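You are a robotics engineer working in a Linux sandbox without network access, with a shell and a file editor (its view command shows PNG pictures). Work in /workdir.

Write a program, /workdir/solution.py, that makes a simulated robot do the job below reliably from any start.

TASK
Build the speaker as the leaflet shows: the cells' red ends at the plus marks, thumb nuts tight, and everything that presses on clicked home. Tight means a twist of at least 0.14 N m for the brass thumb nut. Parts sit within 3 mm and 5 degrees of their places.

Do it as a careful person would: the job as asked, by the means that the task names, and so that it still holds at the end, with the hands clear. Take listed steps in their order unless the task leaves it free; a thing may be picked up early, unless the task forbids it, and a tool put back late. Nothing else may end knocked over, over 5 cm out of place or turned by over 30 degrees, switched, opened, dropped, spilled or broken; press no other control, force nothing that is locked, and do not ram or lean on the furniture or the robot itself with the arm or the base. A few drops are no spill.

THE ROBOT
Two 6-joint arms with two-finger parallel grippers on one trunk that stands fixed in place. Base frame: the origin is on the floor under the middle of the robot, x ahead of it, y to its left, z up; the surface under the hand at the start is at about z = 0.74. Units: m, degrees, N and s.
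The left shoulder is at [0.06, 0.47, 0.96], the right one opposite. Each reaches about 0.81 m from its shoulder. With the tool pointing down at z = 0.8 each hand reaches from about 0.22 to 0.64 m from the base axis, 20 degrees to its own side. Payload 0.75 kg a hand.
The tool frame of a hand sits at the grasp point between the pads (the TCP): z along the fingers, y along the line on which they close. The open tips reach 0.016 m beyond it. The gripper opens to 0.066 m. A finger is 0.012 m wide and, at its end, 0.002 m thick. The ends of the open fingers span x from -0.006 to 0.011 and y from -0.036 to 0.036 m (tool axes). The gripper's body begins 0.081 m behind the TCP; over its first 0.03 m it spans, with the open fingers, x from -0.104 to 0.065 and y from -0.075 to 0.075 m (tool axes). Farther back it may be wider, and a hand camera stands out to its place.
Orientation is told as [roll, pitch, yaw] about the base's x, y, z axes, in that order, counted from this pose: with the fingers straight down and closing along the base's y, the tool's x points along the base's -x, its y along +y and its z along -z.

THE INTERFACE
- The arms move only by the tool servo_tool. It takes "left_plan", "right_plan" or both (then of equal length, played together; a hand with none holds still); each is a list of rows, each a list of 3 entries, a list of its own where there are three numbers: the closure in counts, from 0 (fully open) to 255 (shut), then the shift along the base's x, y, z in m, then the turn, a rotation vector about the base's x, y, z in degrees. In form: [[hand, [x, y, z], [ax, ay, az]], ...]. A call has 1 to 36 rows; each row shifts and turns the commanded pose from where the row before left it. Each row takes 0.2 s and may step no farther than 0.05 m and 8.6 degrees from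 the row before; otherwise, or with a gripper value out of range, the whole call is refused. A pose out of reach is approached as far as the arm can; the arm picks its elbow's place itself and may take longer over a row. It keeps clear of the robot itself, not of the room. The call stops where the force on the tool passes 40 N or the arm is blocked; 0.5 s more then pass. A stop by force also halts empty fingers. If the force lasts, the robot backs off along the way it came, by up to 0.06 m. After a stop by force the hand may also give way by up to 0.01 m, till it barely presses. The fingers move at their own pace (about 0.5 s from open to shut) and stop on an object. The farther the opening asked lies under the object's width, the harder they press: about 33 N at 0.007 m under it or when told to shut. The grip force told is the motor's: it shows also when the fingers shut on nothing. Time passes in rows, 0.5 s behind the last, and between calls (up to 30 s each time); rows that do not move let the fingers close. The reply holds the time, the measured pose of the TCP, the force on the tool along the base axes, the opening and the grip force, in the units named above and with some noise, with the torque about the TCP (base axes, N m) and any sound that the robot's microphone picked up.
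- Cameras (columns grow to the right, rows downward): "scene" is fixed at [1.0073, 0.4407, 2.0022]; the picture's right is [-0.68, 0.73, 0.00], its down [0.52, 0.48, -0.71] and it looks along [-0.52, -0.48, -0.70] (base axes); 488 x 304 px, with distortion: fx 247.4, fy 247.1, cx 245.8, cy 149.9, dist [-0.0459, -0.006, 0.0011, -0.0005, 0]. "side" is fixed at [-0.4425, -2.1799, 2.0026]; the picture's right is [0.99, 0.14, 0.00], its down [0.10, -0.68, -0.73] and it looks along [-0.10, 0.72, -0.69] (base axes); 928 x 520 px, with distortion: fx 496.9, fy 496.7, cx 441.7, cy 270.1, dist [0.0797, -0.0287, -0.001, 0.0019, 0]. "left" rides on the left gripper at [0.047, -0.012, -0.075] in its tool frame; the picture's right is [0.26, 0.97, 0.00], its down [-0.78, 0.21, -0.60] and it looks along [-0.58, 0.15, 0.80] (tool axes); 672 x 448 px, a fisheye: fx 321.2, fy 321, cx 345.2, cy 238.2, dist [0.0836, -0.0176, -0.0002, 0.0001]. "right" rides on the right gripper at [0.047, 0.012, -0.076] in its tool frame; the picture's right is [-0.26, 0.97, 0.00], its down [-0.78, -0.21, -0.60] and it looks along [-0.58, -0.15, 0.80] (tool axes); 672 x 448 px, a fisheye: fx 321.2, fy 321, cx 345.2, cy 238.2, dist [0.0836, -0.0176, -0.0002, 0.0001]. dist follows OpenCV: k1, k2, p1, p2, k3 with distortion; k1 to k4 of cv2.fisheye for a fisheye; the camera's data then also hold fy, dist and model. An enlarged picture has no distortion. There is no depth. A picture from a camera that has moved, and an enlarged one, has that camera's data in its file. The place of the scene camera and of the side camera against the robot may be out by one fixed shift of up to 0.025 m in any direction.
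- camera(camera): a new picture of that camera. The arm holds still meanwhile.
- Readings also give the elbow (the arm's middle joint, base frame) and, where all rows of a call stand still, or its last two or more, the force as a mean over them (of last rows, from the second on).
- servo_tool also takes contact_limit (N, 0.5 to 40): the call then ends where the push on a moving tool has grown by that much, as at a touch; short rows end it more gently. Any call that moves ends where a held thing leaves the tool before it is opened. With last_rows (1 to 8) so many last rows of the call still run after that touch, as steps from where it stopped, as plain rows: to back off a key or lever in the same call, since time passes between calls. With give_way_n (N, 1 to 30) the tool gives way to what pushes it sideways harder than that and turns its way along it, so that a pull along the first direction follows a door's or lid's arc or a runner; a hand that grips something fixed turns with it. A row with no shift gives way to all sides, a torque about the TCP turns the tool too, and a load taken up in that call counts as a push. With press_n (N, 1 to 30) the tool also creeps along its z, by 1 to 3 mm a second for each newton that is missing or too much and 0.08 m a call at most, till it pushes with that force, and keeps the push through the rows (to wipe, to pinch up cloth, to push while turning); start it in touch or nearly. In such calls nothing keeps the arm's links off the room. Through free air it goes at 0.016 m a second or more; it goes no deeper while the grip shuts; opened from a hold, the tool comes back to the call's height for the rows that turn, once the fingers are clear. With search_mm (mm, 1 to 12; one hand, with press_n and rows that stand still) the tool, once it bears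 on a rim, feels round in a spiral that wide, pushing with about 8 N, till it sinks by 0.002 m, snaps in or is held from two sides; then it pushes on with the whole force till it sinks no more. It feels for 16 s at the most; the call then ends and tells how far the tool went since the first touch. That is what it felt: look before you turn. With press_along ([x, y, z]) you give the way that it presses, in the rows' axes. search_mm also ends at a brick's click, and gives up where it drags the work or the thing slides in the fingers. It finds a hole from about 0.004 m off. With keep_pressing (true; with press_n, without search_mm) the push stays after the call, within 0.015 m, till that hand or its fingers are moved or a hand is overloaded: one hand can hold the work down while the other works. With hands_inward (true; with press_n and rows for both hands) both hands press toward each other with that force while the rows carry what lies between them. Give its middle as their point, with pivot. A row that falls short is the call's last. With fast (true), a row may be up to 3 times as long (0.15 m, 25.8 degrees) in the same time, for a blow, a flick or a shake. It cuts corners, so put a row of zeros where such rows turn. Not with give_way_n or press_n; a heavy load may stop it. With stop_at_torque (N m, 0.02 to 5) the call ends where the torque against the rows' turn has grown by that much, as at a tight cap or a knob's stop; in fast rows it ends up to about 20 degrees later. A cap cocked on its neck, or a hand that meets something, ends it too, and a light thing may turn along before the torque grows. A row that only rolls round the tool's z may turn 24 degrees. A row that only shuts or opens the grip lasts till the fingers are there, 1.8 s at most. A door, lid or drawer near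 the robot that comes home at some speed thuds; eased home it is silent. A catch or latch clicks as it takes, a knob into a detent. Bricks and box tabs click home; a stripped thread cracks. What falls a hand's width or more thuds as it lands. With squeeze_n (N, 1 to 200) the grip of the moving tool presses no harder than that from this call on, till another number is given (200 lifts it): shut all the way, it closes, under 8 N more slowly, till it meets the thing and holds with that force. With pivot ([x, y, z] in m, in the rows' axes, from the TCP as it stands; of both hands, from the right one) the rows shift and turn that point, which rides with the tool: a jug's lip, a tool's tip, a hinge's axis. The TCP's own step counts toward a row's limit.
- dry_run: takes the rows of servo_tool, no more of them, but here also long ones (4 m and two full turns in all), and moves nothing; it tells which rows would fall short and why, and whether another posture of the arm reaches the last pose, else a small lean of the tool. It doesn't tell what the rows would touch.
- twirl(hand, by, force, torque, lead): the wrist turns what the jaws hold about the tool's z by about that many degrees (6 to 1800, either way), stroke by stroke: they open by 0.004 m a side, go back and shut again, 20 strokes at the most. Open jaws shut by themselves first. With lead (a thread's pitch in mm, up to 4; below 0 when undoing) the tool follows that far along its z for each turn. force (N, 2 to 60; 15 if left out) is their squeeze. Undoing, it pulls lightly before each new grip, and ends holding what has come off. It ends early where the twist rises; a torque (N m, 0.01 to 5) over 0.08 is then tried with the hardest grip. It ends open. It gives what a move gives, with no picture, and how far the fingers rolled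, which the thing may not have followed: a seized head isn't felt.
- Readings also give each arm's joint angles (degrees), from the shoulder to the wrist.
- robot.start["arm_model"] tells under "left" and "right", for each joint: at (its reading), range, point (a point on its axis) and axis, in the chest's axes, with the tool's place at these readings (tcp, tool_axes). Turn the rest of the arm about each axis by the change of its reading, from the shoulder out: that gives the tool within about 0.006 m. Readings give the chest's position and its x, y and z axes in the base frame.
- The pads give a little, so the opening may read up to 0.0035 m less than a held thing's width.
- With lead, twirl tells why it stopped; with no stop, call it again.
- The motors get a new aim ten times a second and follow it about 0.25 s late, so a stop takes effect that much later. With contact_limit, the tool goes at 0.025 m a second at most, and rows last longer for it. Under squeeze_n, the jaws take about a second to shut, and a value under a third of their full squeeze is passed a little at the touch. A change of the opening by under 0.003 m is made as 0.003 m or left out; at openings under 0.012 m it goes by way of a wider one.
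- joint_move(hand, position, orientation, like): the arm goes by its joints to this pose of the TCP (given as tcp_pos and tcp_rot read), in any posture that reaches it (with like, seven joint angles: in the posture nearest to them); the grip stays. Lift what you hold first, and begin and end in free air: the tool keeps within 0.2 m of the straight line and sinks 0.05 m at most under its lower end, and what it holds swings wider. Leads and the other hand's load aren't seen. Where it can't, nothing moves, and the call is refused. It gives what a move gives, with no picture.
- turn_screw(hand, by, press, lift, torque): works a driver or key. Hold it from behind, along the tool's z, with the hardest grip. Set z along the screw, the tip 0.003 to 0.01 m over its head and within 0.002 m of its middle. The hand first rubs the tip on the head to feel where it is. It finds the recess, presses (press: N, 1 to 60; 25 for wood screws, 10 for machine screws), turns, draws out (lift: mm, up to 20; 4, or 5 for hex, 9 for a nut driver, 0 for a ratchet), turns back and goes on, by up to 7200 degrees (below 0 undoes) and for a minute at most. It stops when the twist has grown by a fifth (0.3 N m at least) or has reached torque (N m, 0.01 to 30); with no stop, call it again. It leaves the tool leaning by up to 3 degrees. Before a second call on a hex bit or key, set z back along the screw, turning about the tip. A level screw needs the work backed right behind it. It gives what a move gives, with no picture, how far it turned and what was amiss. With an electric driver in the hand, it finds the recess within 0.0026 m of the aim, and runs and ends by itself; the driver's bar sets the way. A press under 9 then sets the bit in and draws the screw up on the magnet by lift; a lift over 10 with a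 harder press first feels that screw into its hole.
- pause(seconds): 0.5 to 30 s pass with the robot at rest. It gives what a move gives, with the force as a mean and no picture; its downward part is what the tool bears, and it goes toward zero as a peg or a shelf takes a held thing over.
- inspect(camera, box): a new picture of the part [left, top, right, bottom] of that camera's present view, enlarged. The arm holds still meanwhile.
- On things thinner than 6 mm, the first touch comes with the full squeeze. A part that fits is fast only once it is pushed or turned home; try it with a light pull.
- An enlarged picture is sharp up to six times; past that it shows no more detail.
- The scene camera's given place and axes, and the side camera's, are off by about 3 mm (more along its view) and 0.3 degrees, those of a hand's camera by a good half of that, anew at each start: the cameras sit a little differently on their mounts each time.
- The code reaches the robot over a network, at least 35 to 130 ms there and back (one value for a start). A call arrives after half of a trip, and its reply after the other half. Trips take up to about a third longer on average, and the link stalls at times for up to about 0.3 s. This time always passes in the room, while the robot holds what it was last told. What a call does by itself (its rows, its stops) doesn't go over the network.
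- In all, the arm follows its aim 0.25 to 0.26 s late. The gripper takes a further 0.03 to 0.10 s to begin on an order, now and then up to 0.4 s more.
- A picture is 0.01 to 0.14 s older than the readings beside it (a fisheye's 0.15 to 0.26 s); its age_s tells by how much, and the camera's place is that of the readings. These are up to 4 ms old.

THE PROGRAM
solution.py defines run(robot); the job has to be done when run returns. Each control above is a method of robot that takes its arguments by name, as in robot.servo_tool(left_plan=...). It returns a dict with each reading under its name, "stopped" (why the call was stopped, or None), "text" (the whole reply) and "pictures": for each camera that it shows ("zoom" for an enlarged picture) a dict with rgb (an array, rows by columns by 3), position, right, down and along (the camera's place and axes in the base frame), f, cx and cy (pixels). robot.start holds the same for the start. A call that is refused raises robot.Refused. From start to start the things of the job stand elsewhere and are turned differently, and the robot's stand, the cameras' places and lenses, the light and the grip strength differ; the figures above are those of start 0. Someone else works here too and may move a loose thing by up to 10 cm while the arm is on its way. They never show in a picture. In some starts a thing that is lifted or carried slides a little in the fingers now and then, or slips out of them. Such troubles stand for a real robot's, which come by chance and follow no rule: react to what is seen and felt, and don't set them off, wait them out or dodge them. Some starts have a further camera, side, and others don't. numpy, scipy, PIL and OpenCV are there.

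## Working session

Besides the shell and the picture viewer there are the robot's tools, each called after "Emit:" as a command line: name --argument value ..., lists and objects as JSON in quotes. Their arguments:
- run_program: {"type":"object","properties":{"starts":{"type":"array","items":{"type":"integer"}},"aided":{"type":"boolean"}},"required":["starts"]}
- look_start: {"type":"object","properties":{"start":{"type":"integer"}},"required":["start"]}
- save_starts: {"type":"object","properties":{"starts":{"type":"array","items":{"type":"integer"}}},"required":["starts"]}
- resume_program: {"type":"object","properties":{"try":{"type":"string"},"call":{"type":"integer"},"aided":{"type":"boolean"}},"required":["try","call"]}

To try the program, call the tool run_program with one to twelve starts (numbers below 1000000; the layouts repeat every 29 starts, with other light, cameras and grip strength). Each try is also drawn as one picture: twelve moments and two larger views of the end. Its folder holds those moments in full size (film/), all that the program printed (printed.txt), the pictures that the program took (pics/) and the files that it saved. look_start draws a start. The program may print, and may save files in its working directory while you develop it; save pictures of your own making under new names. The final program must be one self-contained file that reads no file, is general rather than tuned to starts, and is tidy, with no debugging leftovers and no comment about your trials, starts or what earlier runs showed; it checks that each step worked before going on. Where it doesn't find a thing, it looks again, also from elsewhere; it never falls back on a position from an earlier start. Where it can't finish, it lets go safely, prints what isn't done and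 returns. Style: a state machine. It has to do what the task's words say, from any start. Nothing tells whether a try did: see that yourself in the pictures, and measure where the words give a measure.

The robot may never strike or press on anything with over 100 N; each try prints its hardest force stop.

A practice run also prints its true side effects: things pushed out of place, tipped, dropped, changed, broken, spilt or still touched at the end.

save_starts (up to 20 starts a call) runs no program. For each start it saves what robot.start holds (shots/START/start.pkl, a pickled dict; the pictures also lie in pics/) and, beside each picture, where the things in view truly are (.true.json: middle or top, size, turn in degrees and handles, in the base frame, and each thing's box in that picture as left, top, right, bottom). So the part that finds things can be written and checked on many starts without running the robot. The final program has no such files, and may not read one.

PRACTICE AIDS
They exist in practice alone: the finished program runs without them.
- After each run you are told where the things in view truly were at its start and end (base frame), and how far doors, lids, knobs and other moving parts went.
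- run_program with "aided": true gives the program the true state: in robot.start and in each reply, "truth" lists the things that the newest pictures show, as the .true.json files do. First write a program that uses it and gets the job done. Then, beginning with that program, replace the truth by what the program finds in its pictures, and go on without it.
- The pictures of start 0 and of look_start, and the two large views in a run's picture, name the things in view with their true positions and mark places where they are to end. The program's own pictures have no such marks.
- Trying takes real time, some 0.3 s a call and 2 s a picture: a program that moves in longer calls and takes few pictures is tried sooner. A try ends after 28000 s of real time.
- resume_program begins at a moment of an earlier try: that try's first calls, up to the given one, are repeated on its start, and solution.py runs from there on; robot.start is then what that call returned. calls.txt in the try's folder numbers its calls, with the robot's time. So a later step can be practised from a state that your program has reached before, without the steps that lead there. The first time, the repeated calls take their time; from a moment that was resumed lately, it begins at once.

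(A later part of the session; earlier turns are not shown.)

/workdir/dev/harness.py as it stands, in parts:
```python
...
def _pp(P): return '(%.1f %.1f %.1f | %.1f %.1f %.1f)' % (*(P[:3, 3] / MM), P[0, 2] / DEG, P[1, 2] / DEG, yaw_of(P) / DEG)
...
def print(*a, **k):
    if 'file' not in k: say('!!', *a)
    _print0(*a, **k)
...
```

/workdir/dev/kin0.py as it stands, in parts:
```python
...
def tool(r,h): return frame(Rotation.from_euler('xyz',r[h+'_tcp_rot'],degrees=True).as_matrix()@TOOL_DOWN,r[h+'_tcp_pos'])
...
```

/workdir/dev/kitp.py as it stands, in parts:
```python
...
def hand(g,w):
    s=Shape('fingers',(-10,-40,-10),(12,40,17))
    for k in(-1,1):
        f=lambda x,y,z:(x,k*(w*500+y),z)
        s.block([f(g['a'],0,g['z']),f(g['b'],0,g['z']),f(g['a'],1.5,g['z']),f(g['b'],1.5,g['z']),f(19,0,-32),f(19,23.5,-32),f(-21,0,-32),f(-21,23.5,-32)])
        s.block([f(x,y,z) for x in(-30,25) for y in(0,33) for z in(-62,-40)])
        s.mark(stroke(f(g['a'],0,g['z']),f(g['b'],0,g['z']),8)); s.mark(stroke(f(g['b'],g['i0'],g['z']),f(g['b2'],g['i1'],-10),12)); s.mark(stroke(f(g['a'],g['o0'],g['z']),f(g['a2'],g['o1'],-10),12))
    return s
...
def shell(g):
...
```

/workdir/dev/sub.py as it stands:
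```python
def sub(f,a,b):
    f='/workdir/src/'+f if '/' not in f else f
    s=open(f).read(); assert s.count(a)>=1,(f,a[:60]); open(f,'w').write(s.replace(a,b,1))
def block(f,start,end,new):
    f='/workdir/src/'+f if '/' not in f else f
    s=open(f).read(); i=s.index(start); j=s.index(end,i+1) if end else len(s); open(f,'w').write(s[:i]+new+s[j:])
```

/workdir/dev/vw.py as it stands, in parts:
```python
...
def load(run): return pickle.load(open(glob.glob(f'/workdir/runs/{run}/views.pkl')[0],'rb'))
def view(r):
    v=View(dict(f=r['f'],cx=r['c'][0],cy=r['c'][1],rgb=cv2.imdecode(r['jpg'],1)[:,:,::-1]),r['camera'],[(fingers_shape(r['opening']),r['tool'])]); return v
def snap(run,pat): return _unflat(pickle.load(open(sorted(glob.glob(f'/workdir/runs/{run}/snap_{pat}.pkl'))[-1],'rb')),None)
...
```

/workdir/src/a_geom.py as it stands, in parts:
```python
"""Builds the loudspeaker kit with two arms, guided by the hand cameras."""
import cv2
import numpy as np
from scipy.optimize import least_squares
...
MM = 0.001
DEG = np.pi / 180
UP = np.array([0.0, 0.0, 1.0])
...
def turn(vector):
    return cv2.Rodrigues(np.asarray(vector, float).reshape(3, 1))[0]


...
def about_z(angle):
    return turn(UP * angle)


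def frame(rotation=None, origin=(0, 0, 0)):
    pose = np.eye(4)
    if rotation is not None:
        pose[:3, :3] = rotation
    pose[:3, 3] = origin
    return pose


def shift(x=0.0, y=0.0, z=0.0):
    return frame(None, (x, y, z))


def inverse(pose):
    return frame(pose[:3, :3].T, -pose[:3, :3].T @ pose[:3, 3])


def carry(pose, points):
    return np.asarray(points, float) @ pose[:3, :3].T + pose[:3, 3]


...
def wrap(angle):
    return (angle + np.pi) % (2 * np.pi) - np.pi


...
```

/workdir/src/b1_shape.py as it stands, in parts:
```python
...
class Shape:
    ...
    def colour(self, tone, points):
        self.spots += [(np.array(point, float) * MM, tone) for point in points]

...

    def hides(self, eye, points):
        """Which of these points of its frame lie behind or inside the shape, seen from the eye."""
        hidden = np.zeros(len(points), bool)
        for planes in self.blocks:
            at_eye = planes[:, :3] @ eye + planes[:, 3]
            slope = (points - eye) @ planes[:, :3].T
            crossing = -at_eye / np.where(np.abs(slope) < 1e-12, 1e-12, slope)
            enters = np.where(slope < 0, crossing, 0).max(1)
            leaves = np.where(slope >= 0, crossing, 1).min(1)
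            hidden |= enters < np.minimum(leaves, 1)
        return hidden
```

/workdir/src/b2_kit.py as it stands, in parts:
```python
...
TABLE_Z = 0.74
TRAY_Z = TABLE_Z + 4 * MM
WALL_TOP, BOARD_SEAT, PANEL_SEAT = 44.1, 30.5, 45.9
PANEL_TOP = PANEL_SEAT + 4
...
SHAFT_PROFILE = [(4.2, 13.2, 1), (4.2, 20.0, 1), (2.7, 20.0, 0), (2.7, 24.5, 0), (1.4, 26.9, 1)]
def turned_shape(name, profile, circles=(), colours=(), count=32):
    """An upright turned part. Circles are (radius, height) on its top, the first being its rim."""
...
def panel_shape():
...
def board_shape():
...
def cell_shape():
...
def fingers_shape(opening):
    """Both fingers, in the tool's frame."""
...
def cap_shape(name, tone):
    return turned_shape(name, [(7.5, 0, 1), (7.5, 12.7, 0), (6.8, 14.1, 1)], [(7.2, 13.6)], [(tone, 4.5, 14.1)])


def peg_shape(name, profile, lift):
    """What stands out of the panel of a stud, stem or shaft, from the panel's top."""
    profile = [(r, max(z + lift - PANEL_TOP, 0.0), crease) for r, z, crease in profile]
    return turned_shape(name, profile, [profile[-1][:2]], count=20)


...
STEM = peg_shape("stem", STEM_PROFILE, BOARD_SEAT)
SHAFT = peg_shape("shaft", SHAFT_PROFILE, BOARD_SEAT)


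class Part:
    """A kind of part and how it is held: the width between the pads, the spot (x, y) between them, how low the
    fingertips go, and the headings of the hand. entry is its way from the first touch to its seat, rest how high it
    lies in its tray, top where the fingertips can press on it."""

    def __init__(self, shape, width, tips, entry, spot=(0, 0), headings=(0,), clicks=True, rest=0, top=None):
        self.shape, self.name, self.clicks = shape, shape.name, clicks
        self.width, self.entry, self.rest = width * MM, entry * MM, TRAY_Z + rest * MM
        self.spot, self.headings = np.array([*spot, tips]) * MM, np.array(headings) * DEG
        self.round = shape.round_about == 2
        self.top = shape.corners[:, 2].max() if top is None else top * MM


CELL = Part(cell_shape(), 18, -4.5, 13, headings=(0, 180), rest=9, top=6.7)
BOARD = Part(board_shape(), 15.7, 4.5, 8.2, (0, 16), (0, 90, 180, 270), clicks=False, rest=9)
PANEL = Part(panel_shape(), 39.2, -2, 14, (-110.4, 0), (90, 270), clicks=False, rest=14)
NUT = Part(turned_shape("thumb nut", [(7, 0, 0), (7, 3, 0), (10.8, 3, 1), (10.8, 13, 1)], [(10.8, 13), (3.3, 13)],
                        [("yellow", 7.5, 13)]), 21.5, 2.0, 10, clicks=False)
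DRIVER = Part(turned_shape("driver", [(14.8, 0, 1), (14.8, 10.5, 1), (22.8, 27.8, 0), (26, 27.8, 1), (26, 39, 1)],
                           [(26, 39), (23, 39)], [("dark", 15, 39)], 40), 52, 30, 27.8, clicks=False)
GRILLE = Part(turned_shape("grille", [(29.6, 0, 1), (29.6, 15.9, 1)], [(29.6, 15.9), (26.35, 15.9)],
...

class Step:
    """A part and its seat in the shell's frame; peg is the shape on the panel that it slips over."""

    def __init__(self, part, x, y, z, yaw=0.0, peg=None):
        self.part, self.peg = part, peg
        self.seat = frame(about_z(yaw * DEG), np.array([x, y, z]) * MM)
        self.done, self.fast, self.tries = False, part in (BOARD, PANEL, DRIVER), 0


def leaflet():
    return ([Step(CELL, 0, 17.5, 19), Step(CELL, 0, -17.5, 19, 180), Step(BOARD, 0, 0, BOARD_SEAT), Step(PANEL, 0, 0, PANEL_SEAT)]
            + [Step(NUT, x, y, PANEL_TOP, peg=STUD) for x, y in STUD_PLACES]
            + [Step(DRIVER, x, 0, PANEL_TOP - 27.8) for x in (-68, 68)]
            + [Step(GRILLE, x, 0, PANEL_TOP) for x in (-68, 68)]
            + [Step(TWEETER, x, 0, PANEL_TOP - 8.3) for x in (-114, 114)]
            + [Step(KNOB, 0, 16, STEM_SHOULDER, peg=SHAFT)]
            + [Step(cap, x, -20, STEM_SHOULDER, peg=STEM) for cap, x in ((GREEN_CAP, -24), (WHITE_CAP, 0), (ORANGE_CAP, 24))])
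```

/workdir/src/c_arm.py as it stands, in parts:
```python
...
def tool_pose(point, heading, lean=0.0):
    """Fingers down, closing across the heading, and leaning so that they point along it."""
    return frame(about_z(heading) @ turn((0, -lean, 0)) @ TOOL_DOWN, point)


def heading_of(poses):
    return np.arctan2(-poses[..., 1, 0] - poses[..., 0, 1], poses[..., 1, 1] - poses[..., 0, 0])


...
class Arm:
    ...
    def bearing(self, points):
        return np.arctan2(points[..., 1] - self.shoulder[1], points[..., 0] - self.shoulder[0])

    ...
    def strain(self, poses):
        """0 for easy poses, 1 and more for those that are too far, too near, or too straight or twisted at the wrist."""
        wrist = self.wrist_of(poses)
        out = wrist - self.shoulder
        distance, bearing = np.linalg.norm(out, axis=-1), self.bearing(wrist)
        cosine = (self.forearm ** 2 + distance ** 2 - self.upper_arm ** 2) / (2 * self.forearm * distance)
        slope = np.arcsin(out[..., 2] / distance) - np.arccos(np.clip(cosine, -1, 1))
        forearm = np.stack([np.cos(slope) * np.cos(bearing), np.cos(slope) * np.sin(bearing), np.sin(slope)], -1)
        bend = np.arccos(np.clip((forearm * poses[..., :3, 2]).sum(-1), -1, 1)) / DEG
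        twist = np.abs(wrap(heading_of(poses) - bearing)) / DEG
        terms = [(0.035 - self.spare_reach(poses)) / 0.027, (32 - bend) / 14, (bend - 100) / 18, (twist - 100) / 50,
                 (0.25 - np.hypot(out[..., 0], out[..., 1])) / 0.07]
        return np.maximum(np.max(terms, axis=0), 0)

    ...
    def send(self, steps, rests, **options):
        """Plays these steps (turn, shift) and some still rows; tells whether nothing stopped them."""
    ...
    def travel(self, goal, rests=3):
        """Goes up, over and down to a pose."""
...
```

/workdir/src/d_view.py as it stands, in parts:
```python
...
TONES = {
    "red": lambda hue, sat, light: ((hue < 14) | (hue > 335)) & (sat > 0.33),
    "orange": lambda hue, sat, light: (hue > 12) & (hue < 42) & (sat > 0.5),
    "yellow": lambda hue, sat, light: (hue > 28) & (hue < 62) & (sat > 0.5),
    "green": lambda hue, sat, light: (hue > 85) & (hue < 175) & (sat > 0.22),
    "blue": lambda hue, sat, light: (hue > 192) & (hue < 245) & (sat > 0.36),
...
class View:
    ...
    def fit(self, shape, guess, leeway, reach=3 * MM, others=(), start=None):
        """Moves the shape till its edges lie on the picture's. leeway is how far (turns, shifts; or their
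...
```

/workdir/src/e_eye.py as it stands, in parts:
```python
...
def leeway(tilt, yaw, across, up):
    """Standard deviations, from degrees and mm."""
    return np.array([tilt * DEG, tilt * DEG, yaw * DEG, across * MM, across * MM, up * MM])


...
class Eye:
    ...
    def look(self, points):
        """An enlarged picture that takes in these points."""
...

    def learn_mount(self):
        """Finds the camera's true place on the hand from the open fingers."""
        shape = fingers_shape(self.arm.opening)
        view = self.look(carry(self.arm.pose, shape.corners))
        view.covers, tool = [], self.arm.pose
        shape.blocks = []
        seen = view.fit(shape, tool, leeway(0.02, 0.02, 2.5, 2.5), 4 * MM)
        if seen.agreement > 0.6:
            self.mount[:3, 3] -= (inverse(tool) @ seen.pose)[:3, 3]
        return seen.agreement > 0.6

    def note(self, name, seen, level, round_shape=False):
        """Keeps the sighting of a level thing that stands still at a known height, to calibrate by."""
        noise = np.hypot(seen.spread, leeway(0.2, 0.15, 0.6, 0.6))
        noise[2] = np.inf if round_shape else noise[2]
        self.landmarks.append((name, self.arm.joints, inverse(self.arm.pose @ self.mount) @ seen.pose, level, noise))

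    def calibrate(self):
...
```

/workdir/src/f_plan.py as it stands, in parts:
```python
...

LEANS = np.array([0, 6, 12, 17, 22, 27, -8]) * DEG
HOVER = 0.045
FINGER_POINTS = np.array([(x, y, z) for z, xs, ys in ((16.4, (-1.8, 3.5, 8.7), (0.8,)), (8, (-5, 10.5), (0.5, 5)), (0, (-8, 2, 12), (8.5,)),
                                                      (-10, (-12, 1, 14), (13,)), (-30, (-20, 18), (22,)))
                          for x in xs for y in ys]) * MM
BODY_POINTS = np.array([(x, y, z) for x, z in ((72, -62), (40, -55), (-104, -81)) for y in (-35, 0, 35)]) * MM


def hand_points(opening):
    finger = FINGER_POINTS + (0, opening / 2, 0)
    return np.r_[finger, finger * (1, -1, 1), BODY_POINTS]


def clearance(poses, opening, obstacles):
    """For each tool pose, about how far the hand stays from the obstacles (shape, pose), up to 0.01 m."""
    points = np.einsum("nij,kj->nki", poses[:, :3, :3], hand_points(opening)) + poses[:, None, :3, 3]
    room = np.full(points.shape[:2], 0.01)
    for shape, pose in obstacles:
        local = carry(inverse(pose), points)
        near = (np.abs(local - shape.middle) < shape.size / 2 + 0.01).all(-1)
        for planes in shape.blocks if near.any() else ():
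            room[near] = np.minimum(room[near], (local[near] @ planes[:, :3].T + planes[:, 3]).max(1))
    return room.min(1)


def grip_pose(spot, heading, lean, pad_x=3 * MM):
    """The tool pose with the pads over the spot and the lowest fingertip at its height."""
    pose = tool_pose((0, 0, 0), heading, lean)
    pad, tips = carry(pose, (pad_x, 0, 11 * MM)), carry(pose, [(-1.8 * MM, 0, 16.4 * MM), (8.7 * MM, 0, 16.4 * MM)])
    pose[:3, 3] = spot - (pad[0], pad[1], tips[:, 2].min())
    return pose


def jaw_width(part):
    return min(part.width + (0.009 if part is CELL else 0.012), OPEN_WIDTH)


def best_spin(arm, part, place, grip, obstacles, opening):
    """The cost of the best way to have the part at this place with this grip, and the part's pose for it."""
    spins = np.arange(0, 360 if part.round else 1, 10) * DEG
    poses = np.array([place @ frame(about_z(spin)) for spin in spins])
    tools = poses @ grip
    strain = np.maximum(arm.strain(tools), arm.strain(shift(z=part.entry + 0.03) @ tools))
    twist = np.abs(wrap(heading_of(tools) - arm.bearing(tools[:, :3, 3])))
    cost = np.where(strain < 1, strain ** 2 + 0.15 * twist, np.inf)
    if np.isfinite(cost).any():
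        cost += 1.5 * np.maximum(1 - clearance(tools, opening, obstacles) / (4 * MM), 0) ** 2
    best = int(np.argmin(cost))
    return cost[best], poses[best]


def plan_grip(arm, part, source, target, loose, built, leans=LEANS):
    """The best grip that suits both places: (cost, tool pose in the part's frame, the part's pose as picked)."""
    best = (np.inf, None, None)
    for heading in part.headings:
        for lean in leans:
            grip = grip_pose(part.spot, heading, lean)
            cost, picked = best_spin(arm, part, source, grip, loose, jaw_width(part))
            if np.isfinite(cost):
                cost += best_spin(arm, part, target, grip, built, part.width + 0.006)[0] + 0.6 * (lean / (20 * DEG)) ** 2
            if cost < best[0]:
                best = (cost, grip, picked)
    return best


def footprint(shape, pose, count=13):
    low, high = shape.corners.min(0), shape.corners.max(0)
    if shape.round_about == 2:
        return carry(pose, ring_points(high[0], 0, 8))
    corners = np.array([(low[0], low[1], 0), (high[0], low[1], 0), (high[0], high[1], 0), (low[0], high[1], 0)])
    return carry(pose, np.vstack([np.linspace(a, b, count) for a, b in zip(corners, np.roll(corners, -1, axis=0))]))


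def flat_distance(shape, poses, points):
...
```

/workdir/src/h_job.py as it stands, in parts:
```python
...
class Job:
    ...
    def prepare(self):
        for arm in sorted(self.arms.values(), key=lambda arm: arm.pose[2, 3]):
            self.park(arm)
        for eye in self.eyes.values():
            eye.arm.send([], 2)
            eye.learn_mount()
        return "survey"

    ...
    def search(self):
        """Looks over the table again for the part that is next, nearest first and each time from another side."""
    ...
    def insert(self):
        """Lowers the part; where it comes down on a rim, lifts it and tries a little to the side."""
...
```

```bash
cd /workdir && grep -l "left the tool\|thud" runs/029_*/log.txt runs/030_*/log.txt; grep -n -B6 -A22 "left the tool" runs/029_start16/log.txt | cut -c1-200 | grep -v "n2 d"; python3 - <<'E'
import glob,re
for f in sorted(glob.glob('runs/029_*/log.txt')+glob.glob('runs/030_*/log.txt')):
    st=None;out=[]
    for l in open(f):
        if l.startswith('STATE'): st=l.split(); 
        if st and st[1] in('place','pick') and l.startswith('   pin'):
            name=' '.join(st[6:-3])
            if l[7:].startswith(name):
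                d=[float(x) for x in re.search(r'd\[(.*)\]',l).group(1).split()]; s=float(re.search(r' s(\d\.\d\d)',l).group(1))
                if st[1]=='place' and (max(map(abs,d[3:]))>2.5 or max(map(abs,d[:3]))>4 or s<.6): out.append(f'{st[1]} {name} s{s} {d}')
                if st[1]=='pick' and (max(map(abs,d[3:]))>6 or s<.6): out.append(f'{st[1]} {name} s{s} {d}')
    if out: print(f[5:-8],*out,sep='\n   ')
E
```

```text
runs/029_start16/log.txt
352-  182 t263 servo l n3 d[0. 0. 0.] -> p[283.9 262.2 774.4] F[-1.7  2.5  4.4] T[-0.24 -0.21  0.01] o15.0 g33 
353-  183 t265 servo l n6 d[ 5.8 -4.  53.3] -> p[286.  261.  819.8] F[ 0.   0.3 -6.8] T[-0.18 -0.16  0.08] o4.8 g0 
354-STATE place call 183 step 2 amplifier board left t265 real339
355:  184 t266 servo l n21 d[  46.2 -287.7   47.2] -> p[286.5 260.7 823.1] F[ 2.9 -3.6 -1. ] T[0.16 0.21 0.04] o0.0 g25 stopped in row 1 (left hand): the held thing left the tool; the commanded pose i
356:!! place: the left arm was stopped: stopped in row 1 (left hand): the held thing left the tool; the commanded pose is now the measured one
357-STATE recover call 184 step 2 amplifier board left t266 real340
358-  185 t268 servo l n3 d[0. 0. 0.] -> p[286.4 260.8 823.1] F[ 1.  -1.2  0.4] T[0.07 0.23 0.07] o11.9 g0 
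359-  186 t270 servo l n5 d[ 2.1 -1.2 48.9] -> p[286.6 261.1 866.4] F[ 0.3  0.2 -6.4] T[-0.24 -0.16  0.05] o11.9 g0 
360-  187 t273 servo l n15 d[   9.4 -285.1   86.8] -> p[299.3 -25.  953.7] F[-6.5 15.7 -2.3] T[-0.25 -0.13 -0.02] o11.9 g0 
361- view 44 left call 188 (303.2 -29.5 953.1 | 2.3 -2.3 -24.2)
362-   pin shell s0.91 a0.91 sh2.83 t1.00 (291.8 -29.1 741.1 | 0.1 0.1 -91.9) d[ 0.07 -0.01  0.05  0.47  0.51 -0.13]
363-STATE choose call 188 step 2 amplifier board left t273 real346
364-STATE search call 188 step 2 amplifier board left t273 real346
365-  189 t276 servo l n12 d[ 10.9 288.2  -9.6] -> p[309.2 261.6 946.4] F[ 7.1 -5.8 -0.2] T[ 0.27  0.1  -0.08] o11.9 g0 
366- view 45 left call 190 (315.4 257.4 950.3 | 0.5 -0.1 2.5)
367-   spot amplifier board s0.86 (300.0 258.4 754.0 | 7.2 0.4 121.5) 
368- shell (291.8 -29.1 740.0 | 0.0 0.0 -91.9) edge 0.22404730682224902 trays ['(434.8 254.5 740.0 | 0.0 0.0 3.6)', '(415.1 -389.8 740.0 | 0.0 0.0 -7.8)']
369-  stock front panel 1.00 (529.6 260.5 758.0 | 0.0 0.0 -86.4)
370-  stock grille 1.00 (443.0 -333.2 742.4 | 0.0 0.0 -0.0)
371-  stock grille 0.93 (426.7 -451.8 742.8 | 0.0 0.1 -0.0)
372-  stock driver 0.83 (510.1 -462.5 744.5 | 0.1 -0.0 -0.0)
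373-  stock tweeter 0.89 (358.5 -452.0 740.3 | -0.0 0.1 0.0)
374-  stock green cap 0.95 (307.9 -430.1 742.2 | 0.0 0.1 -0.0)
375-  stock white cap 0.80 (286.0 -363.8 744.1 | 0.0 -0.0 -0.0)
376-  stock orange cap 0.95 (315.5 -375.6 743.7 | 0.0 -0.0 -0.0)
377-  stock driver 0.90 (526.9 -344.7 742.5 | 0.0 0.0 0.0)
378-  stock volume knob 0.76 (416.6 -223.5 742.8 | -0.0 0.0 0.0)
029_start1
   place cell s0.89 [1.65, -0.04, 0.47, 0.05, 0.74, 2.91]
029_start16
   place cell s0.52 [-0.24, 0.01, -0.14, 0.34, 0.4, 0.51]
   place cell s0.59 [-1.39, 0.04, -0.27, 0.09, 0.09, -0.5]
029_start2
   place cell s0.85 [1.7, 0.03, 0.54, -0.27, 0.21, 2.66]
029_start25
   place cell s0.58 [1.54, 0.04, 0.36, 0.03, -1.97, 0.93]
029_start5
   pick cell s0.82 [-0.44, 0.02, -1.1, -4.87, -6.74, -0.27]
   place cell s0.85 [1.25, 0.06, 0.14, 0.65, 0.42, 2.86]
   pick cell s0.85 [-0.18, 0.01, -1.1, -5.11, -6.09, -1.41]
   place cell s0.7 [1.52, 0.07, 0.16, 0.49, 0.78, 2.72]
029_start8
   place cell s0.76 [-1.67, -0.05, -0.68, 1.28, -1.41, 2.73]
   place cell s0.6 [1.09, 0.02, 0.34, 0.25, 3.53, -1.1]
   place amplifier board s0.46 [0.37, -1.68, -0.34, -1.79, 0.61, 0.26]
   place amplifier board s0.49 [-0.29, -0.23, -0.05, 0.1, 0.1, -0.08]
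030_start1
   place cell s0.9 [1.52, -0.12, 0.5, 0.14, 0.6, 3.0]
   place cell s0.69 [2.55, -0.21, 0.81, 0.32, 0.58, 2.52]
   place cell s0.57 [0.02, -0.0, -0.01, 0.01, 0.01, -0.05]
   pick driver s0.1 [0.0, 0.08, 0.0, 7.42, -3.46, 1.6]
   pick driver s0.95 [-0.12, 0.32, 0.0, -7.97, 4.27, -12.24]
030_start10
   place cell s0.57 [-1.27, 0.19, -0.16, 0.03, 1.41, 0.69]
   pick driver s0.15 [-0.08, -0.02, -0.0, -4.99, 12.27, -0.24]
   pick driver s0.41 [0.03, -0.04, 0.0, -6.36, -1.42, -1.3]
030_start14
   pick cell s0.11 [-0.01, 0.0, -2.22, -11.72, 5.67, -1.28]
030_start2
   place cell s0.88 [1.75, 0.04, 0.41, -0.17, 0.18, 2.64]
   pick cell s0.5 [0.02, 0.01, -11.76, -2.01, 0.48, -0.7]
   pick cell s0.53 [-0.36, -0.02, -3.91, -1.83, -0.1, -1.69]
030_start22
   place cell s0.58 [-0.05, -0.0, -0.04, 0.01, -0.03, -0.09]
   pick grille s0.03 [-0.02, 0.01, -0.0, 9.1, -7.68, 2.64]
030_start9
   pick cell s0.9 [0.16, -0.04, 3.03, 7.28, 1.29, 1.22]
```

```bash
cd /workdir && awk '/^start/{s=$2} /tweeter|white|knob|green|orange/{print s, $0}' summ.txt | grep -v "0.744, 0.765\]\|0.744, 0.758\]\|0.744, 0.762\]" | cut -c1-140; awk '/^start/{s=$2} /amplifier/{print s, $0}' summ.txt | sed 's/amplifier board//; s/\[0.096, 0.06, 0.027\]//' | tr -s ' ' | paste - - | cut -c1-140; python3 dev/vw.py 030_start3 "[60]" 700 1 nofit
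```

```text
3     3 tweeter [0.405, -0.157, 0.75] [0.021, 0.021, 0.022] -7.0 91 [0.736, 0.765]
8     8 tweeter [0.411, -0.147, 0.755] [0.021, 0.021, 0.022] 151.0 4 [0.743, 0.767]
10     10 tweeter [0.507, -0.123, 0.751] [0.021, 0.021, 0.022] 91.0 0 [0.74, 0.761]
16     16 tweeter [0.416, -0.222, 0.75] [0.021, 0.021, 0.022] -7.0 91 [0.736, 0.765]
0 0 [0.421, 0.341, 0.765] 20.0 0 [0.752, 0.779]	1 1 [0.43, 0.38, 0.77] -130.0 0 [0.757, 0.784]
2 2 [0.31, 0.345, 0.768] 3.0 5 [0.751, 0.785]	3 3 [0.43, 0.394, 0.766] -81.0 18 [0.744, 0.788]
4 4 [0.396, 0.384, 0.767] -175.0 7 [0.748, 0.786]	5 5 [0.362, 0.136, 0.77] 125.0 7 [0.75, 0.789]
6 6 [0.453, 0.354, 0.765] 2.0 0 [0.752, 0.779]	7 7 [0.331, 0.336, 0.77] 22.0 0 [0.757, 0.784]
8 8 [0.376, 0.381, 0.768] -15.0 7 [0.748, 0.788]	9 9 [0.338, 0.259, 0.767] 69.0 7 [0.75, 0.785]
10 10 [0.399, 0.464, 0.77] 63.0 8 [0.752, 0.788]	11 11 [0.39, 0.354, 0.762] -124.0 9 [0.74, 0.784]
12 12 [0.363, 0.386, 0.77] -17.0 6 [0.75, 0.789]	13 13 [0.478, 0.287, 0.767] 103.0 13 [0.744, 0.79]
14 14 [0.296, 0.293, 0.768] -97.0 7 [0.751, 0.786]	15 15 [0.3, 0.355, 0.768] 98.0 7 [0.75, 0.786]
16 16 [0.302, 0.269, 0.768] 125.0 7 [0.748, 0.787]	17 17 [0.337, 0.294, 0.767] -125.0 7 [0.747, 0.787]
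18 18 [0.468, 0.393, 0.77] 36.0 1 [0.756, 0.784]	19 19 [0.305, 0.396, 0.77] -48.0 0 [0.757, 0.784]
20 20 [0.3, 0.221, 0.761] 90.0 15 [0.74, 0.782]	21 21 [0.396, 0.402, 0.763] 64.0 10 [0.74, 0.786]
22 22 [0.315, 0.247, 0.765] -73.0 16 [0.74, 0.789]	23 23 [0.303, 0.335, 0.768] -52.0 7 [0.748, 0.788]
24 24 [0.448, 0.411, 0.769] 21.0 5 [0.752, 0.786]	25 25 [0.34, 0.355, 0.765] 73.0 8 [0.745, 0.785]
26 26 [0.465, 0.36, 0.77] -134.0 1 [0.756, 0.784]	27 27 [0.393, 0.214, 0.769] -130.0 7 [0.749, 0.788]
28 28 [0.347, 0.345, 0.768] -132.0 7 [0.748, 0.788]	
```

View /tmp/a.png

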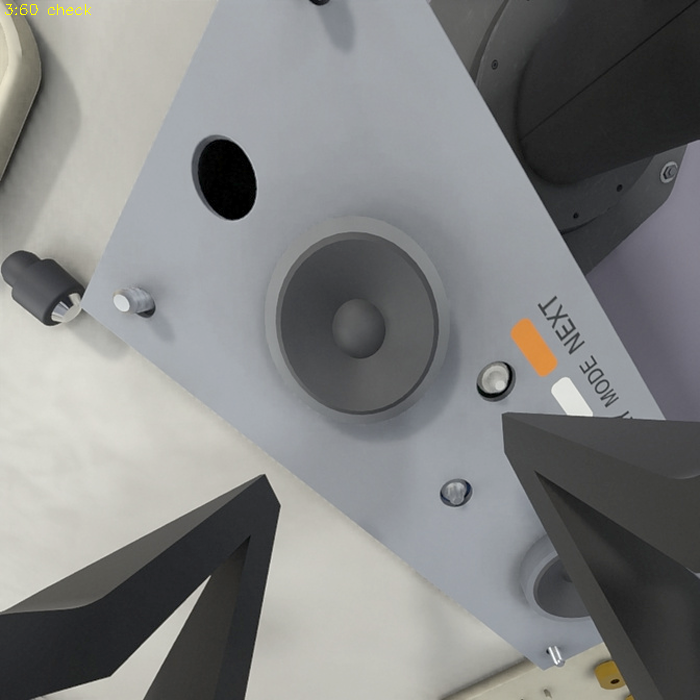

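```bash
cd /workdir && cp -r src /tmp/src_030 && cat dev/sub.py && python3 - <<'E'
import sys; sys.path.insert(0,'dev')
from sub import *
# ---- shapes
sub('src/a_geom.py','import cv2\n','import copy\n\nimport cv2\n')
sub('src/b1_shape.py','''    def hides(self, eye, points):''','''    def on_its_side(self):
        """The same turned shape, to be sought as it lies with its x axis up."""
        other, eye = copy.copy(self), self.middle + (1.0, 0, 0)
        edges, profile = self.edges(eye), self.lathes[0][0]
        other.top_lines, other.spots = [edges[~self.hides(eye, edges[:, :3])] / (MM, MM, MM, 1, 1, 1)], []
        heights = np.linspace(0, profile[-1, 1], 5)[1:-1]
        other.colour(self.spots[-1][1], [(np.interp(z, profile[:, 1], profile[:, 0]) + 0.2, y, z) for z in heights for y in (-2, 2)])
        return other

    def hides(self, eye, points):''')
block('src/b2_kit.py','class Part:','CELL = Part(','''class Part:
    """A kind of part and how it is held: the width between the pads, the spot (x, y) between them, how low the
    fingertips go, and the headings of the hand. entry is its way from the first touch to its seat, rest how high it
    lies in its tray, top where the fingertips can press on it, keel the slope of its axis when it has toppled."""

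    def __init__(self, shape, home, width, tips, entry, spot=(0, 0), headings=(0,), clicks=True, rest=0, top=None, keel=None):
        self.shape, self.name, self.home, self.clicks = shape, shape.name, home, clicks
        self.width, self.entry, self.rest = width * MM, entry * MM, TRAY_Z + rest * MM
        self.spot, self.headings = np.array([*spot, tips]) * MM, np.array(headings) * DEG
        self.round = shape.round_about == 2
        self.top = shape.corners[:, 2].max() if top is None else top * MM
        self.topples = keel is not None
        if self.topples:
            profile = shape.lathes[0][0]
            height = (profile[:, 0] * np.cos(keel * DEG) - profile[:, 1] * np.sin(keel * DEG)).max() * MM
            self.side_shape, self.side_pose = shape.on_its_side(), frame(turn((0, (keel - 90) * DEG, 0)), UP * height)
            self.waist = profile[profile[:, 0] > profile[:, 0].max() - 0.1, 1].mean() * MM


''')
block('src/b2_kit.py','CELL = Part(','class Step:','''CELL = Part(cell_shape(), "left", 18, -4.5, 13, headings=(0, 180), rest=9, top=6.7)
BOARD = Part(board_shape(), "left", 15.7, 4.5, 8.2, (0, 16), (0, 90, 180, 270), clicks=False, rest=9, top=13.2)
PANEL = Part(panel_shape(), "left", 39.2, -2, 14, (-110.4, 0), (90, 270), clicks=False, rest=14)
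NUT = Part(turned_shape("thumb nut", [(7, 0, 0), (7, 3, 0), (10.8, 3, 1), (10.8, 13, 1)], [(10.8, 13), (3.3, 13)],
                        [("yellow", 7.5, 13)]), "left", 21.5, 2.0, 10, clicks=False, keel=0)
DRIVER = Part(turned_shape("driver", [(14.8, 0, 1), (14.8, 10.5, 1), (22.8, 27.8, 0), (26, 27.8, 1), (26, 39, 1)],
                           [(26, 39), (23, 39)], [("dark", 15, 39), *[("not red", r, 39) for r in (24.2, 24.5, 24.8)]], 40),
              "right", 52, 30, 27.8, clicks=False, keel=22)
GRILLE = Part(turned_shape("grille", [(29.6, 0, 1), (29.6, 15.9, 1)], [(29.6, 15.9), (26.35, 15.9)],
                           [("red", 28, 15.9)], 48), "right", 59.2, 4, 11.2)
TWEETER = Part(turned_shape("tweeter", [(7.1, 0, 1), (7.1, 8.3, 0), (10.5, 8.3, 1), (10.5, 18.5, 0), (9.7, 19.5, 0)],
                            [(10.3, 19), (7, 19.5)], [("dark", 8.7, 19.5)]), "right", 21, 10, 8.3, keel=0)
KNOB = Part(turned_shape("volume knob", [(11.5, 0, 1), (11.5, 16.8, 1), (10.7, 17.9, 1)], [(11.1, 17.4)],
                         [("grey", 7, 17.9)]), "right", 23, 5, 7, keel=0)
GREEN_CAP = Part(cap_shape("green cap", "green"), "right", 15, 4, 7, keel=0)
WHITE_CAP = Part(cap_shape("white cap", "pale"), "right", 15, 4, 7, keel=0)
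ORANGE_CAP = Part(cap_shape("orange cap", "orange"), "right", 15, 4, 7, keel=0)


''')
sub('src/b2_kit.py','''SHAFT = peg_shape("shaft", SHAFT_PROFILE, BOARD_SEAT)
''','''SHAFT = peg_shape("shaft", SHAFT_PROFILE, BOARD_SEAT)
FLANGE = turned_shape("flange", [(26, 0, 1), (26, 11.2, 1)], [(26, 11.2), (23, 11.2)], count=40)
''')
sub('src/b2_kit.py','Step(GRILLE, x, 0, PANEL_TOP)','Step(GRILLE, x, 0, PANEL_TOP, peg=FLANGE)')
sub('src/b2_kit.py','self.done, self.fast, self.tries = False, part in (BOARD, PANEL, DRIVER), 0','self.done, self.fast, self.tries = False, False, 0')
sub('src/d_view.py','''    "orange": lambda''','''    "not red": lambda hue, sat, light: ~TONES["red"](hue, sat, light),
    "orange": lambda''')
# ---- mount
sub('src/e_eye.py','''        seen = view.fit(shape, tool, leeway(0.02, 0.02, 2.5, 2.5), 4 * MM)
        if seen.agreement > 0.6:
            self.mount[:3, 3] -= (inverse(tool) @ seen.pose)[:3, 3]
        return seen.agreement > 0.6
''','''        starts = [tool @ shift(x * MM, y * MM, z * MM) for x in (-4, -2, 0, 2, 4) for y in (-3, 0, 3) for z in (-4, 0, 4)]
        seen = max((view.fit(shape, tool, leeway(0.02, 0.02, 2.5, 2.5), 3 * MM, start=start) for start in starts),
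                   key=lambda seen: seen.agreement)
        if seen.agreement > 0.85:
            self.mount[:3, 3] -= (inverse(tool) @ seen.pose)[:3, 3]
        return seen.agreement > 0.85
''')
E
cat > /tmp/m.py <<'E'
import sys,glob,time; sys.path.insert(0,'/workdir/dev')
from vw import *
for run in sorted(glob.glob('runs/029_*')+glob.glob('runs/030_*')):
  V=load(run[5:]); out=[]
  for i in (0,1):
    r=V[i]; v=view(r); v.covers=[]; sh=fingers_shape(r['opening']); sh.blocks=[]; tool=r['tool']; t=time.time()
    S=[v.fit(sh,tool,leeway(.02,.02,2.5,2.5),3*MM,start=tool@shift(x*MM,y*MM,z*MM)) for x in (-4,-2,0,2,4) for y in (-3,0,3) for z in (-4,0,4)]
    s=max(S,key=lambda s:s.agreement); out.append('%.2f n%d %s'%(s.agreement,sum(q.agreement>s.agreement-.03 for q in S),-(inverse(tool)@s.pose)[:3,3]/MM))
  print(run[5:],*out,'%.1fs'%(time.time()-t))
E
timeout 300 python3 /tmp/m.py
```

```text
def sub(f,a,b):
    f='/workdir/src/'+f if '/' not in f else f
    s=open(f).read(); assert s.count(a)>=1,(f,a[:60]); open(f,'w').write(s.replace(a,b,1))
def block(f,start,end,new):
    f='/workdir/src/'+f if '/' not in f else f
    s=open(f).read(); i=s.index(start); j=s.index(end,i+1) if end else len(s); open(f,'w').write(s[:i]+new+s[j:])
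029_start0 1.00 n18 [-3.18 -0.33  1.26] 0.83 n19 [3.5  0.31 0.12] 0.4s
029_start1 1.00 n24 [-0.72 -1.04 -0.47] 1.00 n22 [-0.57  1.85  0.92] 0.4s
029_start11 0.81 n16 [ 1.07 -0.36 -1.22] 1.00 n15 [ 1.67 -0.08 -5.  ] 0.3s
029_start13 1.00 n15 [-0.69 -0.23  1.57] 0.85 n30 [ 0.32 -1.15  0.45] 0.4s
029_start16 1.00 n22 [ 0.93  1.4  -3.55] 0.97 n15 [ 2.3  -0.47 -1.97] 0.4s
029_start2 0.99 n20 [-1.67  0.27  2.05] 0.92 n3 [ 2.74 -1.99  0.7 ] 0.4s
029_start22 0.97 n13 [-1.83  0.59  2.47] 1.00 n22 [-1.64 -2.1   0.48] 0.4s
029_start25 0.98 n29 [-0.33  0.08 -1.16] 1.00 n13 [-2.97 -2.01  0.26] 0.4s
029_start3 0.98 n26 [ 1.28 -0.21 -3.22] 1.00 n18 [-2.71 -1.19  1.85] 0.3s
029_start5 1.00 n10 [ 3.6  -1.75 -3.82] 0.84 n31 [ 0.62 -0.87  0.66] 0.3s
029_start6 1.00 n11 [-0.7  -0.09  4.78] 1.00 n32 [ 0.06 -0.21  0.57] 0.3s
029_start8 0.98 n2 [ 3.51 -1.76 -3.51] 0.98 n26 [-1.35  1.08  0.52] 0.3s
030_start1 1.00 n24 [-0.72 -1.04 -0.47] 1.00 n22 [-0.58  1.85  0.92] 0.3s
030_start10 1.00 n31 [-1.07  0.4   0.04] 0.81 n20 [ 1.2   2.44 -0.09] 0.4s
030_start12 1.00 n23 [ 1.28  1.46 -1.56] 1.00 n29 [-1.19 -0.34  1.53] 0.4s
030_start14 1.00 n23 [0.24 1.18 1.61] 0.98 n17 [ 0.03  2.63 -1.03] 0.4s
030_start2 0.99 n19 [-1.68  0.28  2.08] 0.94 n1 [ 2.73 -1.99  0.7 ] 0.4s
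030_start22 0.97 n13 [-1.83  0.59  2.47] 1.00 n24 [-1.64 -2.1   0.48] 0.3s
030_start3 0.98 n26 [ 1.28 -0.21 -3.22] 1.00 n19 [-2.71 -1.19  1.85] 0.4s
030_start4 1.00 n19 [-1.16  2.85  2.37] 0.97 n26 [-0.27  0.92 -0.33] 0.4s
030_start7 1.00 n17 [-1.59 -2.59 -1.32] 0.82 n30 [-0.22 -0.1   0.07] 0.4s
030_start9 1.00 n24 [-2.82  0.47 -0.21] 0.83 n24 [ 0.15 -0.63 -1.27] 0.3s
```

```bash
cd /workdir && python3 - <<'E'
import sys; sys.path.insert(0,'dev')
from sub import *
block('e_eye.py','    def learn_mount(self):','    def note(','''    def learn_mount(self):
        """Finds the camera's true place on the hand from the open fingers, if need be against other backgrounds."""
        arm, shape = self.arm, fingers_shape(self.arm.opening)
        shape.blocks = []
        shifts = [shift(x * MM, y * MM, z * MM) for x in range(-4, 5, 2) for y in (-3, -1, 1, 3) for z in range(-6, 7, 3)]
        for least in (0.9, 0.9, 0.7):
            arm.send([], 2)
            view = self.look(carry(arm.pose, shape.corners))
            view.covers, tool = [], arm.pose
            seen = max((view.fit(shape, tool, leeway(0.02, 0.02, 2.5, 2.5), 2.5 * MM, start=tool @ start) for start in shifts),
                       key=lambda seen: seen.agreement)
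            if seen.agreement > least:
                self.mount[:3, 3] -= (inverse(tool) @ seen.pose)[:3, 3]
                return
            arm.travel(shift(-0.03, np.sign(arm.shoulder[1]) * 0.03) @ tool)

''')
sub('h_job.py','''            eye.arm.send([], 2)
''','')
sub('c_arm.py','''                 (0.25 - np.hypot(out[..., 0], out[..., 1])) / 0.07]''','''                 (0.25 - np.hypot(out[..., 0], out[..., 1])) / 0.07, (0.24 - np.hypot(wrist[..., 0], wrist[..., 1])) / 0.07]''')
# ---- planning
block('f_plan.py','LEANS = ','def grip_pose','''LEANS = np.array([0, 6, 12, 17, 22, 27, -8]) * DEG
RIGHTING_LEANS = np.array([50, 57, 64, 70]) * DEG
HOVER = 0.045
FINGER_POINTS = np.array([(x, y, z) for z, xs, ys in ((16.4, (-1.8, 3.5, 8.7), (0.8,)), (8, (-5, 10.5), (0.5, 5)), (0, (-8, 2, 12), (8.5,)),
                                                      (-10, (-12, 1, 14), (13,)), (-30, (-20, 18), (22,)))
                          for x in xs for y in ys]) * MM
CAMERA_POINTS = np.array([(x, y, z) for x, z in ((72, -62), (40, -55)) for y in (-35, 0, 35)]) * MM
BODY_POINTS = np.array([(x, y, -81) for x in (-104, -60, 20, 65) for y in (-70, -25, 25, 70)]) * MM


def clearance(poses, opening, obstacles):
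    """For each tool pose, about how far the hand stays from the table and the obstacles (shape, pose), up to 0.01 m."""
    finger = FINGER_POINTS + (0, opening / 2, 0)
    hand = np.r_[BODY_POINTS, CAMERA_POINTS, finger, finger * (1, -1, 1)]
    points = np.einsum("nij,kj->nki", poses[:, :3, :3], hand) + poses[:, None, :3, 3]
    room, body = np.minimum(points[..., 2] - TABLE_Z + 3 * MM, 0.01), slice(len(BODY_POINTS))
    room[:, :-2 * len(finger)] = np.minimum(points[:, :-2 * len(finger), 2] - TABLE_Z - 0.022, 0.01)
    for shape, pose in obstacles:
        local = carry(inverse(pose), points)
        outside = (np.abs(local - shape.middle) - shape.size / 2).max(-1)
        room[:, body] = np.minimum(room[:, body], outside[:, body] - 2 * MM)
        near = outside < 0.01
        for planes in shape.blocks if near.any() else ():
            room[near] = np.minimum(room[near], (local[near] @ planes[:, :3].T + planes[:, 3]).max(1))
    return room.min(1)


''')
block('f_plan.py','def best_spin','def footprint','''def best_spin(arm, part, place, grip, obstacles, opening):
    """The cost of the best way to have the part at this place with this grip, and the part's pose for it."""
    poses = place @ SPINS[:None if part.round else 1]
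    tools = poses @ grip
    strain = np.maximum(arm.strain(tools), arm.strain(shift(z=part.entry + 0.03) @ tools))
    twist = np.abs(wrap(heading_of(tools) - arm.bearing(tools[:, :3, 3])))
    usable = (strain < 1) & (np.abs(tools[:, 2, 1]) < (0.1 if part.round else 1))
    cost = np.where(usable, strain ** 2 + 0.15 * twist, np.inf)
    if usable.any():
        cost[usable] += 1.5 * np.maximum(1 - clearance(tools[usable], opening, obstacles) / (4 * MM), 0) ** 2
    best = int(np.argmin(cost))
    return cost[best], poses[best]


def grips_for(part, leans, lying=False):
    """Tool poses in the part's frame. A lying part is taken aslant by its waist, or else across it."""
    if not lying:
        return [grip_pose(part.spot, heading, lean) for heading in part.headings for lean in leans]
    pad = (3 * MM, 0, min(16.4 * MM + 3 * MM - part.width / 2, 11 * MM) + max(part.width / 2 - 0.0105, 0))
    return [tool_pose(UP * part.waist, 0.0, lean) @ shift(*np.negative(pad)) for lean in leans]


def plan_grip(arm, part, source, target, loose, built, grips):
    """The best grip that suits both places: (cost, tool pose in the part's frame, the part's pose as picked)."""
    best = (np.inf, None, None)
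    for grip in grips:
        cost, picked = best_spin(arm, part, source, grip, loose, jaw_width(part))
        if cost < best[0]:
            lean = np.arccos(min(-(picked @ grip)[2, 2], 1.0)) if part.round else np.arccos(min(-grip[2, 2], 1.0))
            cost += best_spin(arm, part, target, grip, built, part.width + 0.006)[0] + 0.6 * (lean / (20 * DEG)) ** 2
            if cost < best[0]:
                best = (cost, grip, picked)
    return best


''')
sub('f_plan.py','HOVER = 0.045\n','SPINS = np.array([frame(about_z(spin * DEG)) for spin in range(0, 360, 10)])\nHOVER = 0.045\n')
E
cat > /tmp/m.py <<'E'
import sys,glob,time; sys.path.insert(0,'/workdir/dev')
from vw import *
j=snap('029_start6','*_choose'); b=j.bench; st=b.steps[2]; print(_pp(b.shell))
it=[i for i in b.stock if i.part is BOARD][0]; print(_pp(it.pose))
for h in BOARD.headings:
  for l in (0,12,22,27,32,-12,-22,-27):
    g=grip_pose(BOARD.spot,h,l*DEG); a=j.left
    print(round(h/DEG),l,'%.2f %.2f'%(a.strain(it.pose@g),a.strain(shift(z=.038)@b.shell@st.seat@g)), '%.0f'%(wrap(heading_of(it.pose@g)-a.bearing((it.pose@g)[:3,3]))/DEG), '%.0f'%(wrap(heading_of(b.shell@st.seat@g)-a.bearing(b.shell[:3,3]))/DEG),end=' | ')
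  print()
print([ (v['range']) for v in [j.robot] if v] if 0 else '')
import pickle
s=pickle.load(open(glob.glob('shots/*/start.pkl')[0],'rb')); print(s['arm_model']['left']['range'])
E
timeout 100 python3 /tmp/m.py
```

```text
(429.4 -52.5 740.0 | 0.0 0.0 -90.4)
(444.6 360.0 753.1 | -0.0 -0.2 3.3)
0 0 0.00 3.13 17 -36 | 0 12 0.43 1.84 17 -36 | 0 22 1.32 0.82 17 -36 | 0 27 1.53 0.33 17 -36 | 0 32 1.34 0.00 17 -36 | 0 -12 0.00 4.43 17 -36 | 0 -22 0.00 5.47 17 -36 | 0 -27 0.00 5.96 17 -36 | 
90 0 0.14 3.11 107 54 | 90 12 0.25 2.16 107 54 | 90 22 0.34 1.43 107 54 | 90 27 0.38 1.09 107 54 | 90 32 0.42 0.78 108 54 | 90 -12 0.01 4.10 106 54 | 90 -22 0.00 4.91 106 54 | 90 -27 0.00 5.31 106 54 | 
180 0 1.25 2.95 -163 144 | 180 12 1.29 4.25 -163 144 | 180 22 1.31 5.30 -163 144 | 180 27 1.32 5.80 -163 144 | 180 32 1.33 6.29 -163 144 | 180 -12 1.21 1.67 -163 144 | 180 -22 1.37 0.77 -163 144 | 180 -27 1.54 0.75 -163 144 | 
270 0 0.00 2.98 -72 -126 | 270 12 0.00 3.96 -73 -126 | 270 22 0.00 4.78 -73 -126 | 270 27 0.00 5.18 -73 -126 | 270 32 0.00 5.57 -73 -126 | 270 -12 0.00 2.03 -72 -126 | 270 -22 0.00 1.31 -72 -126 | 270 -27 0.00 0.98 -72 -126 | 

[[-175.0, 175.0], [-104.0, 70.0], [0.0, 0.0], [2.0, 178.0], [-175.0, 175.0], [-105.0, 126.0], [-175.0, 175.0]]
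```

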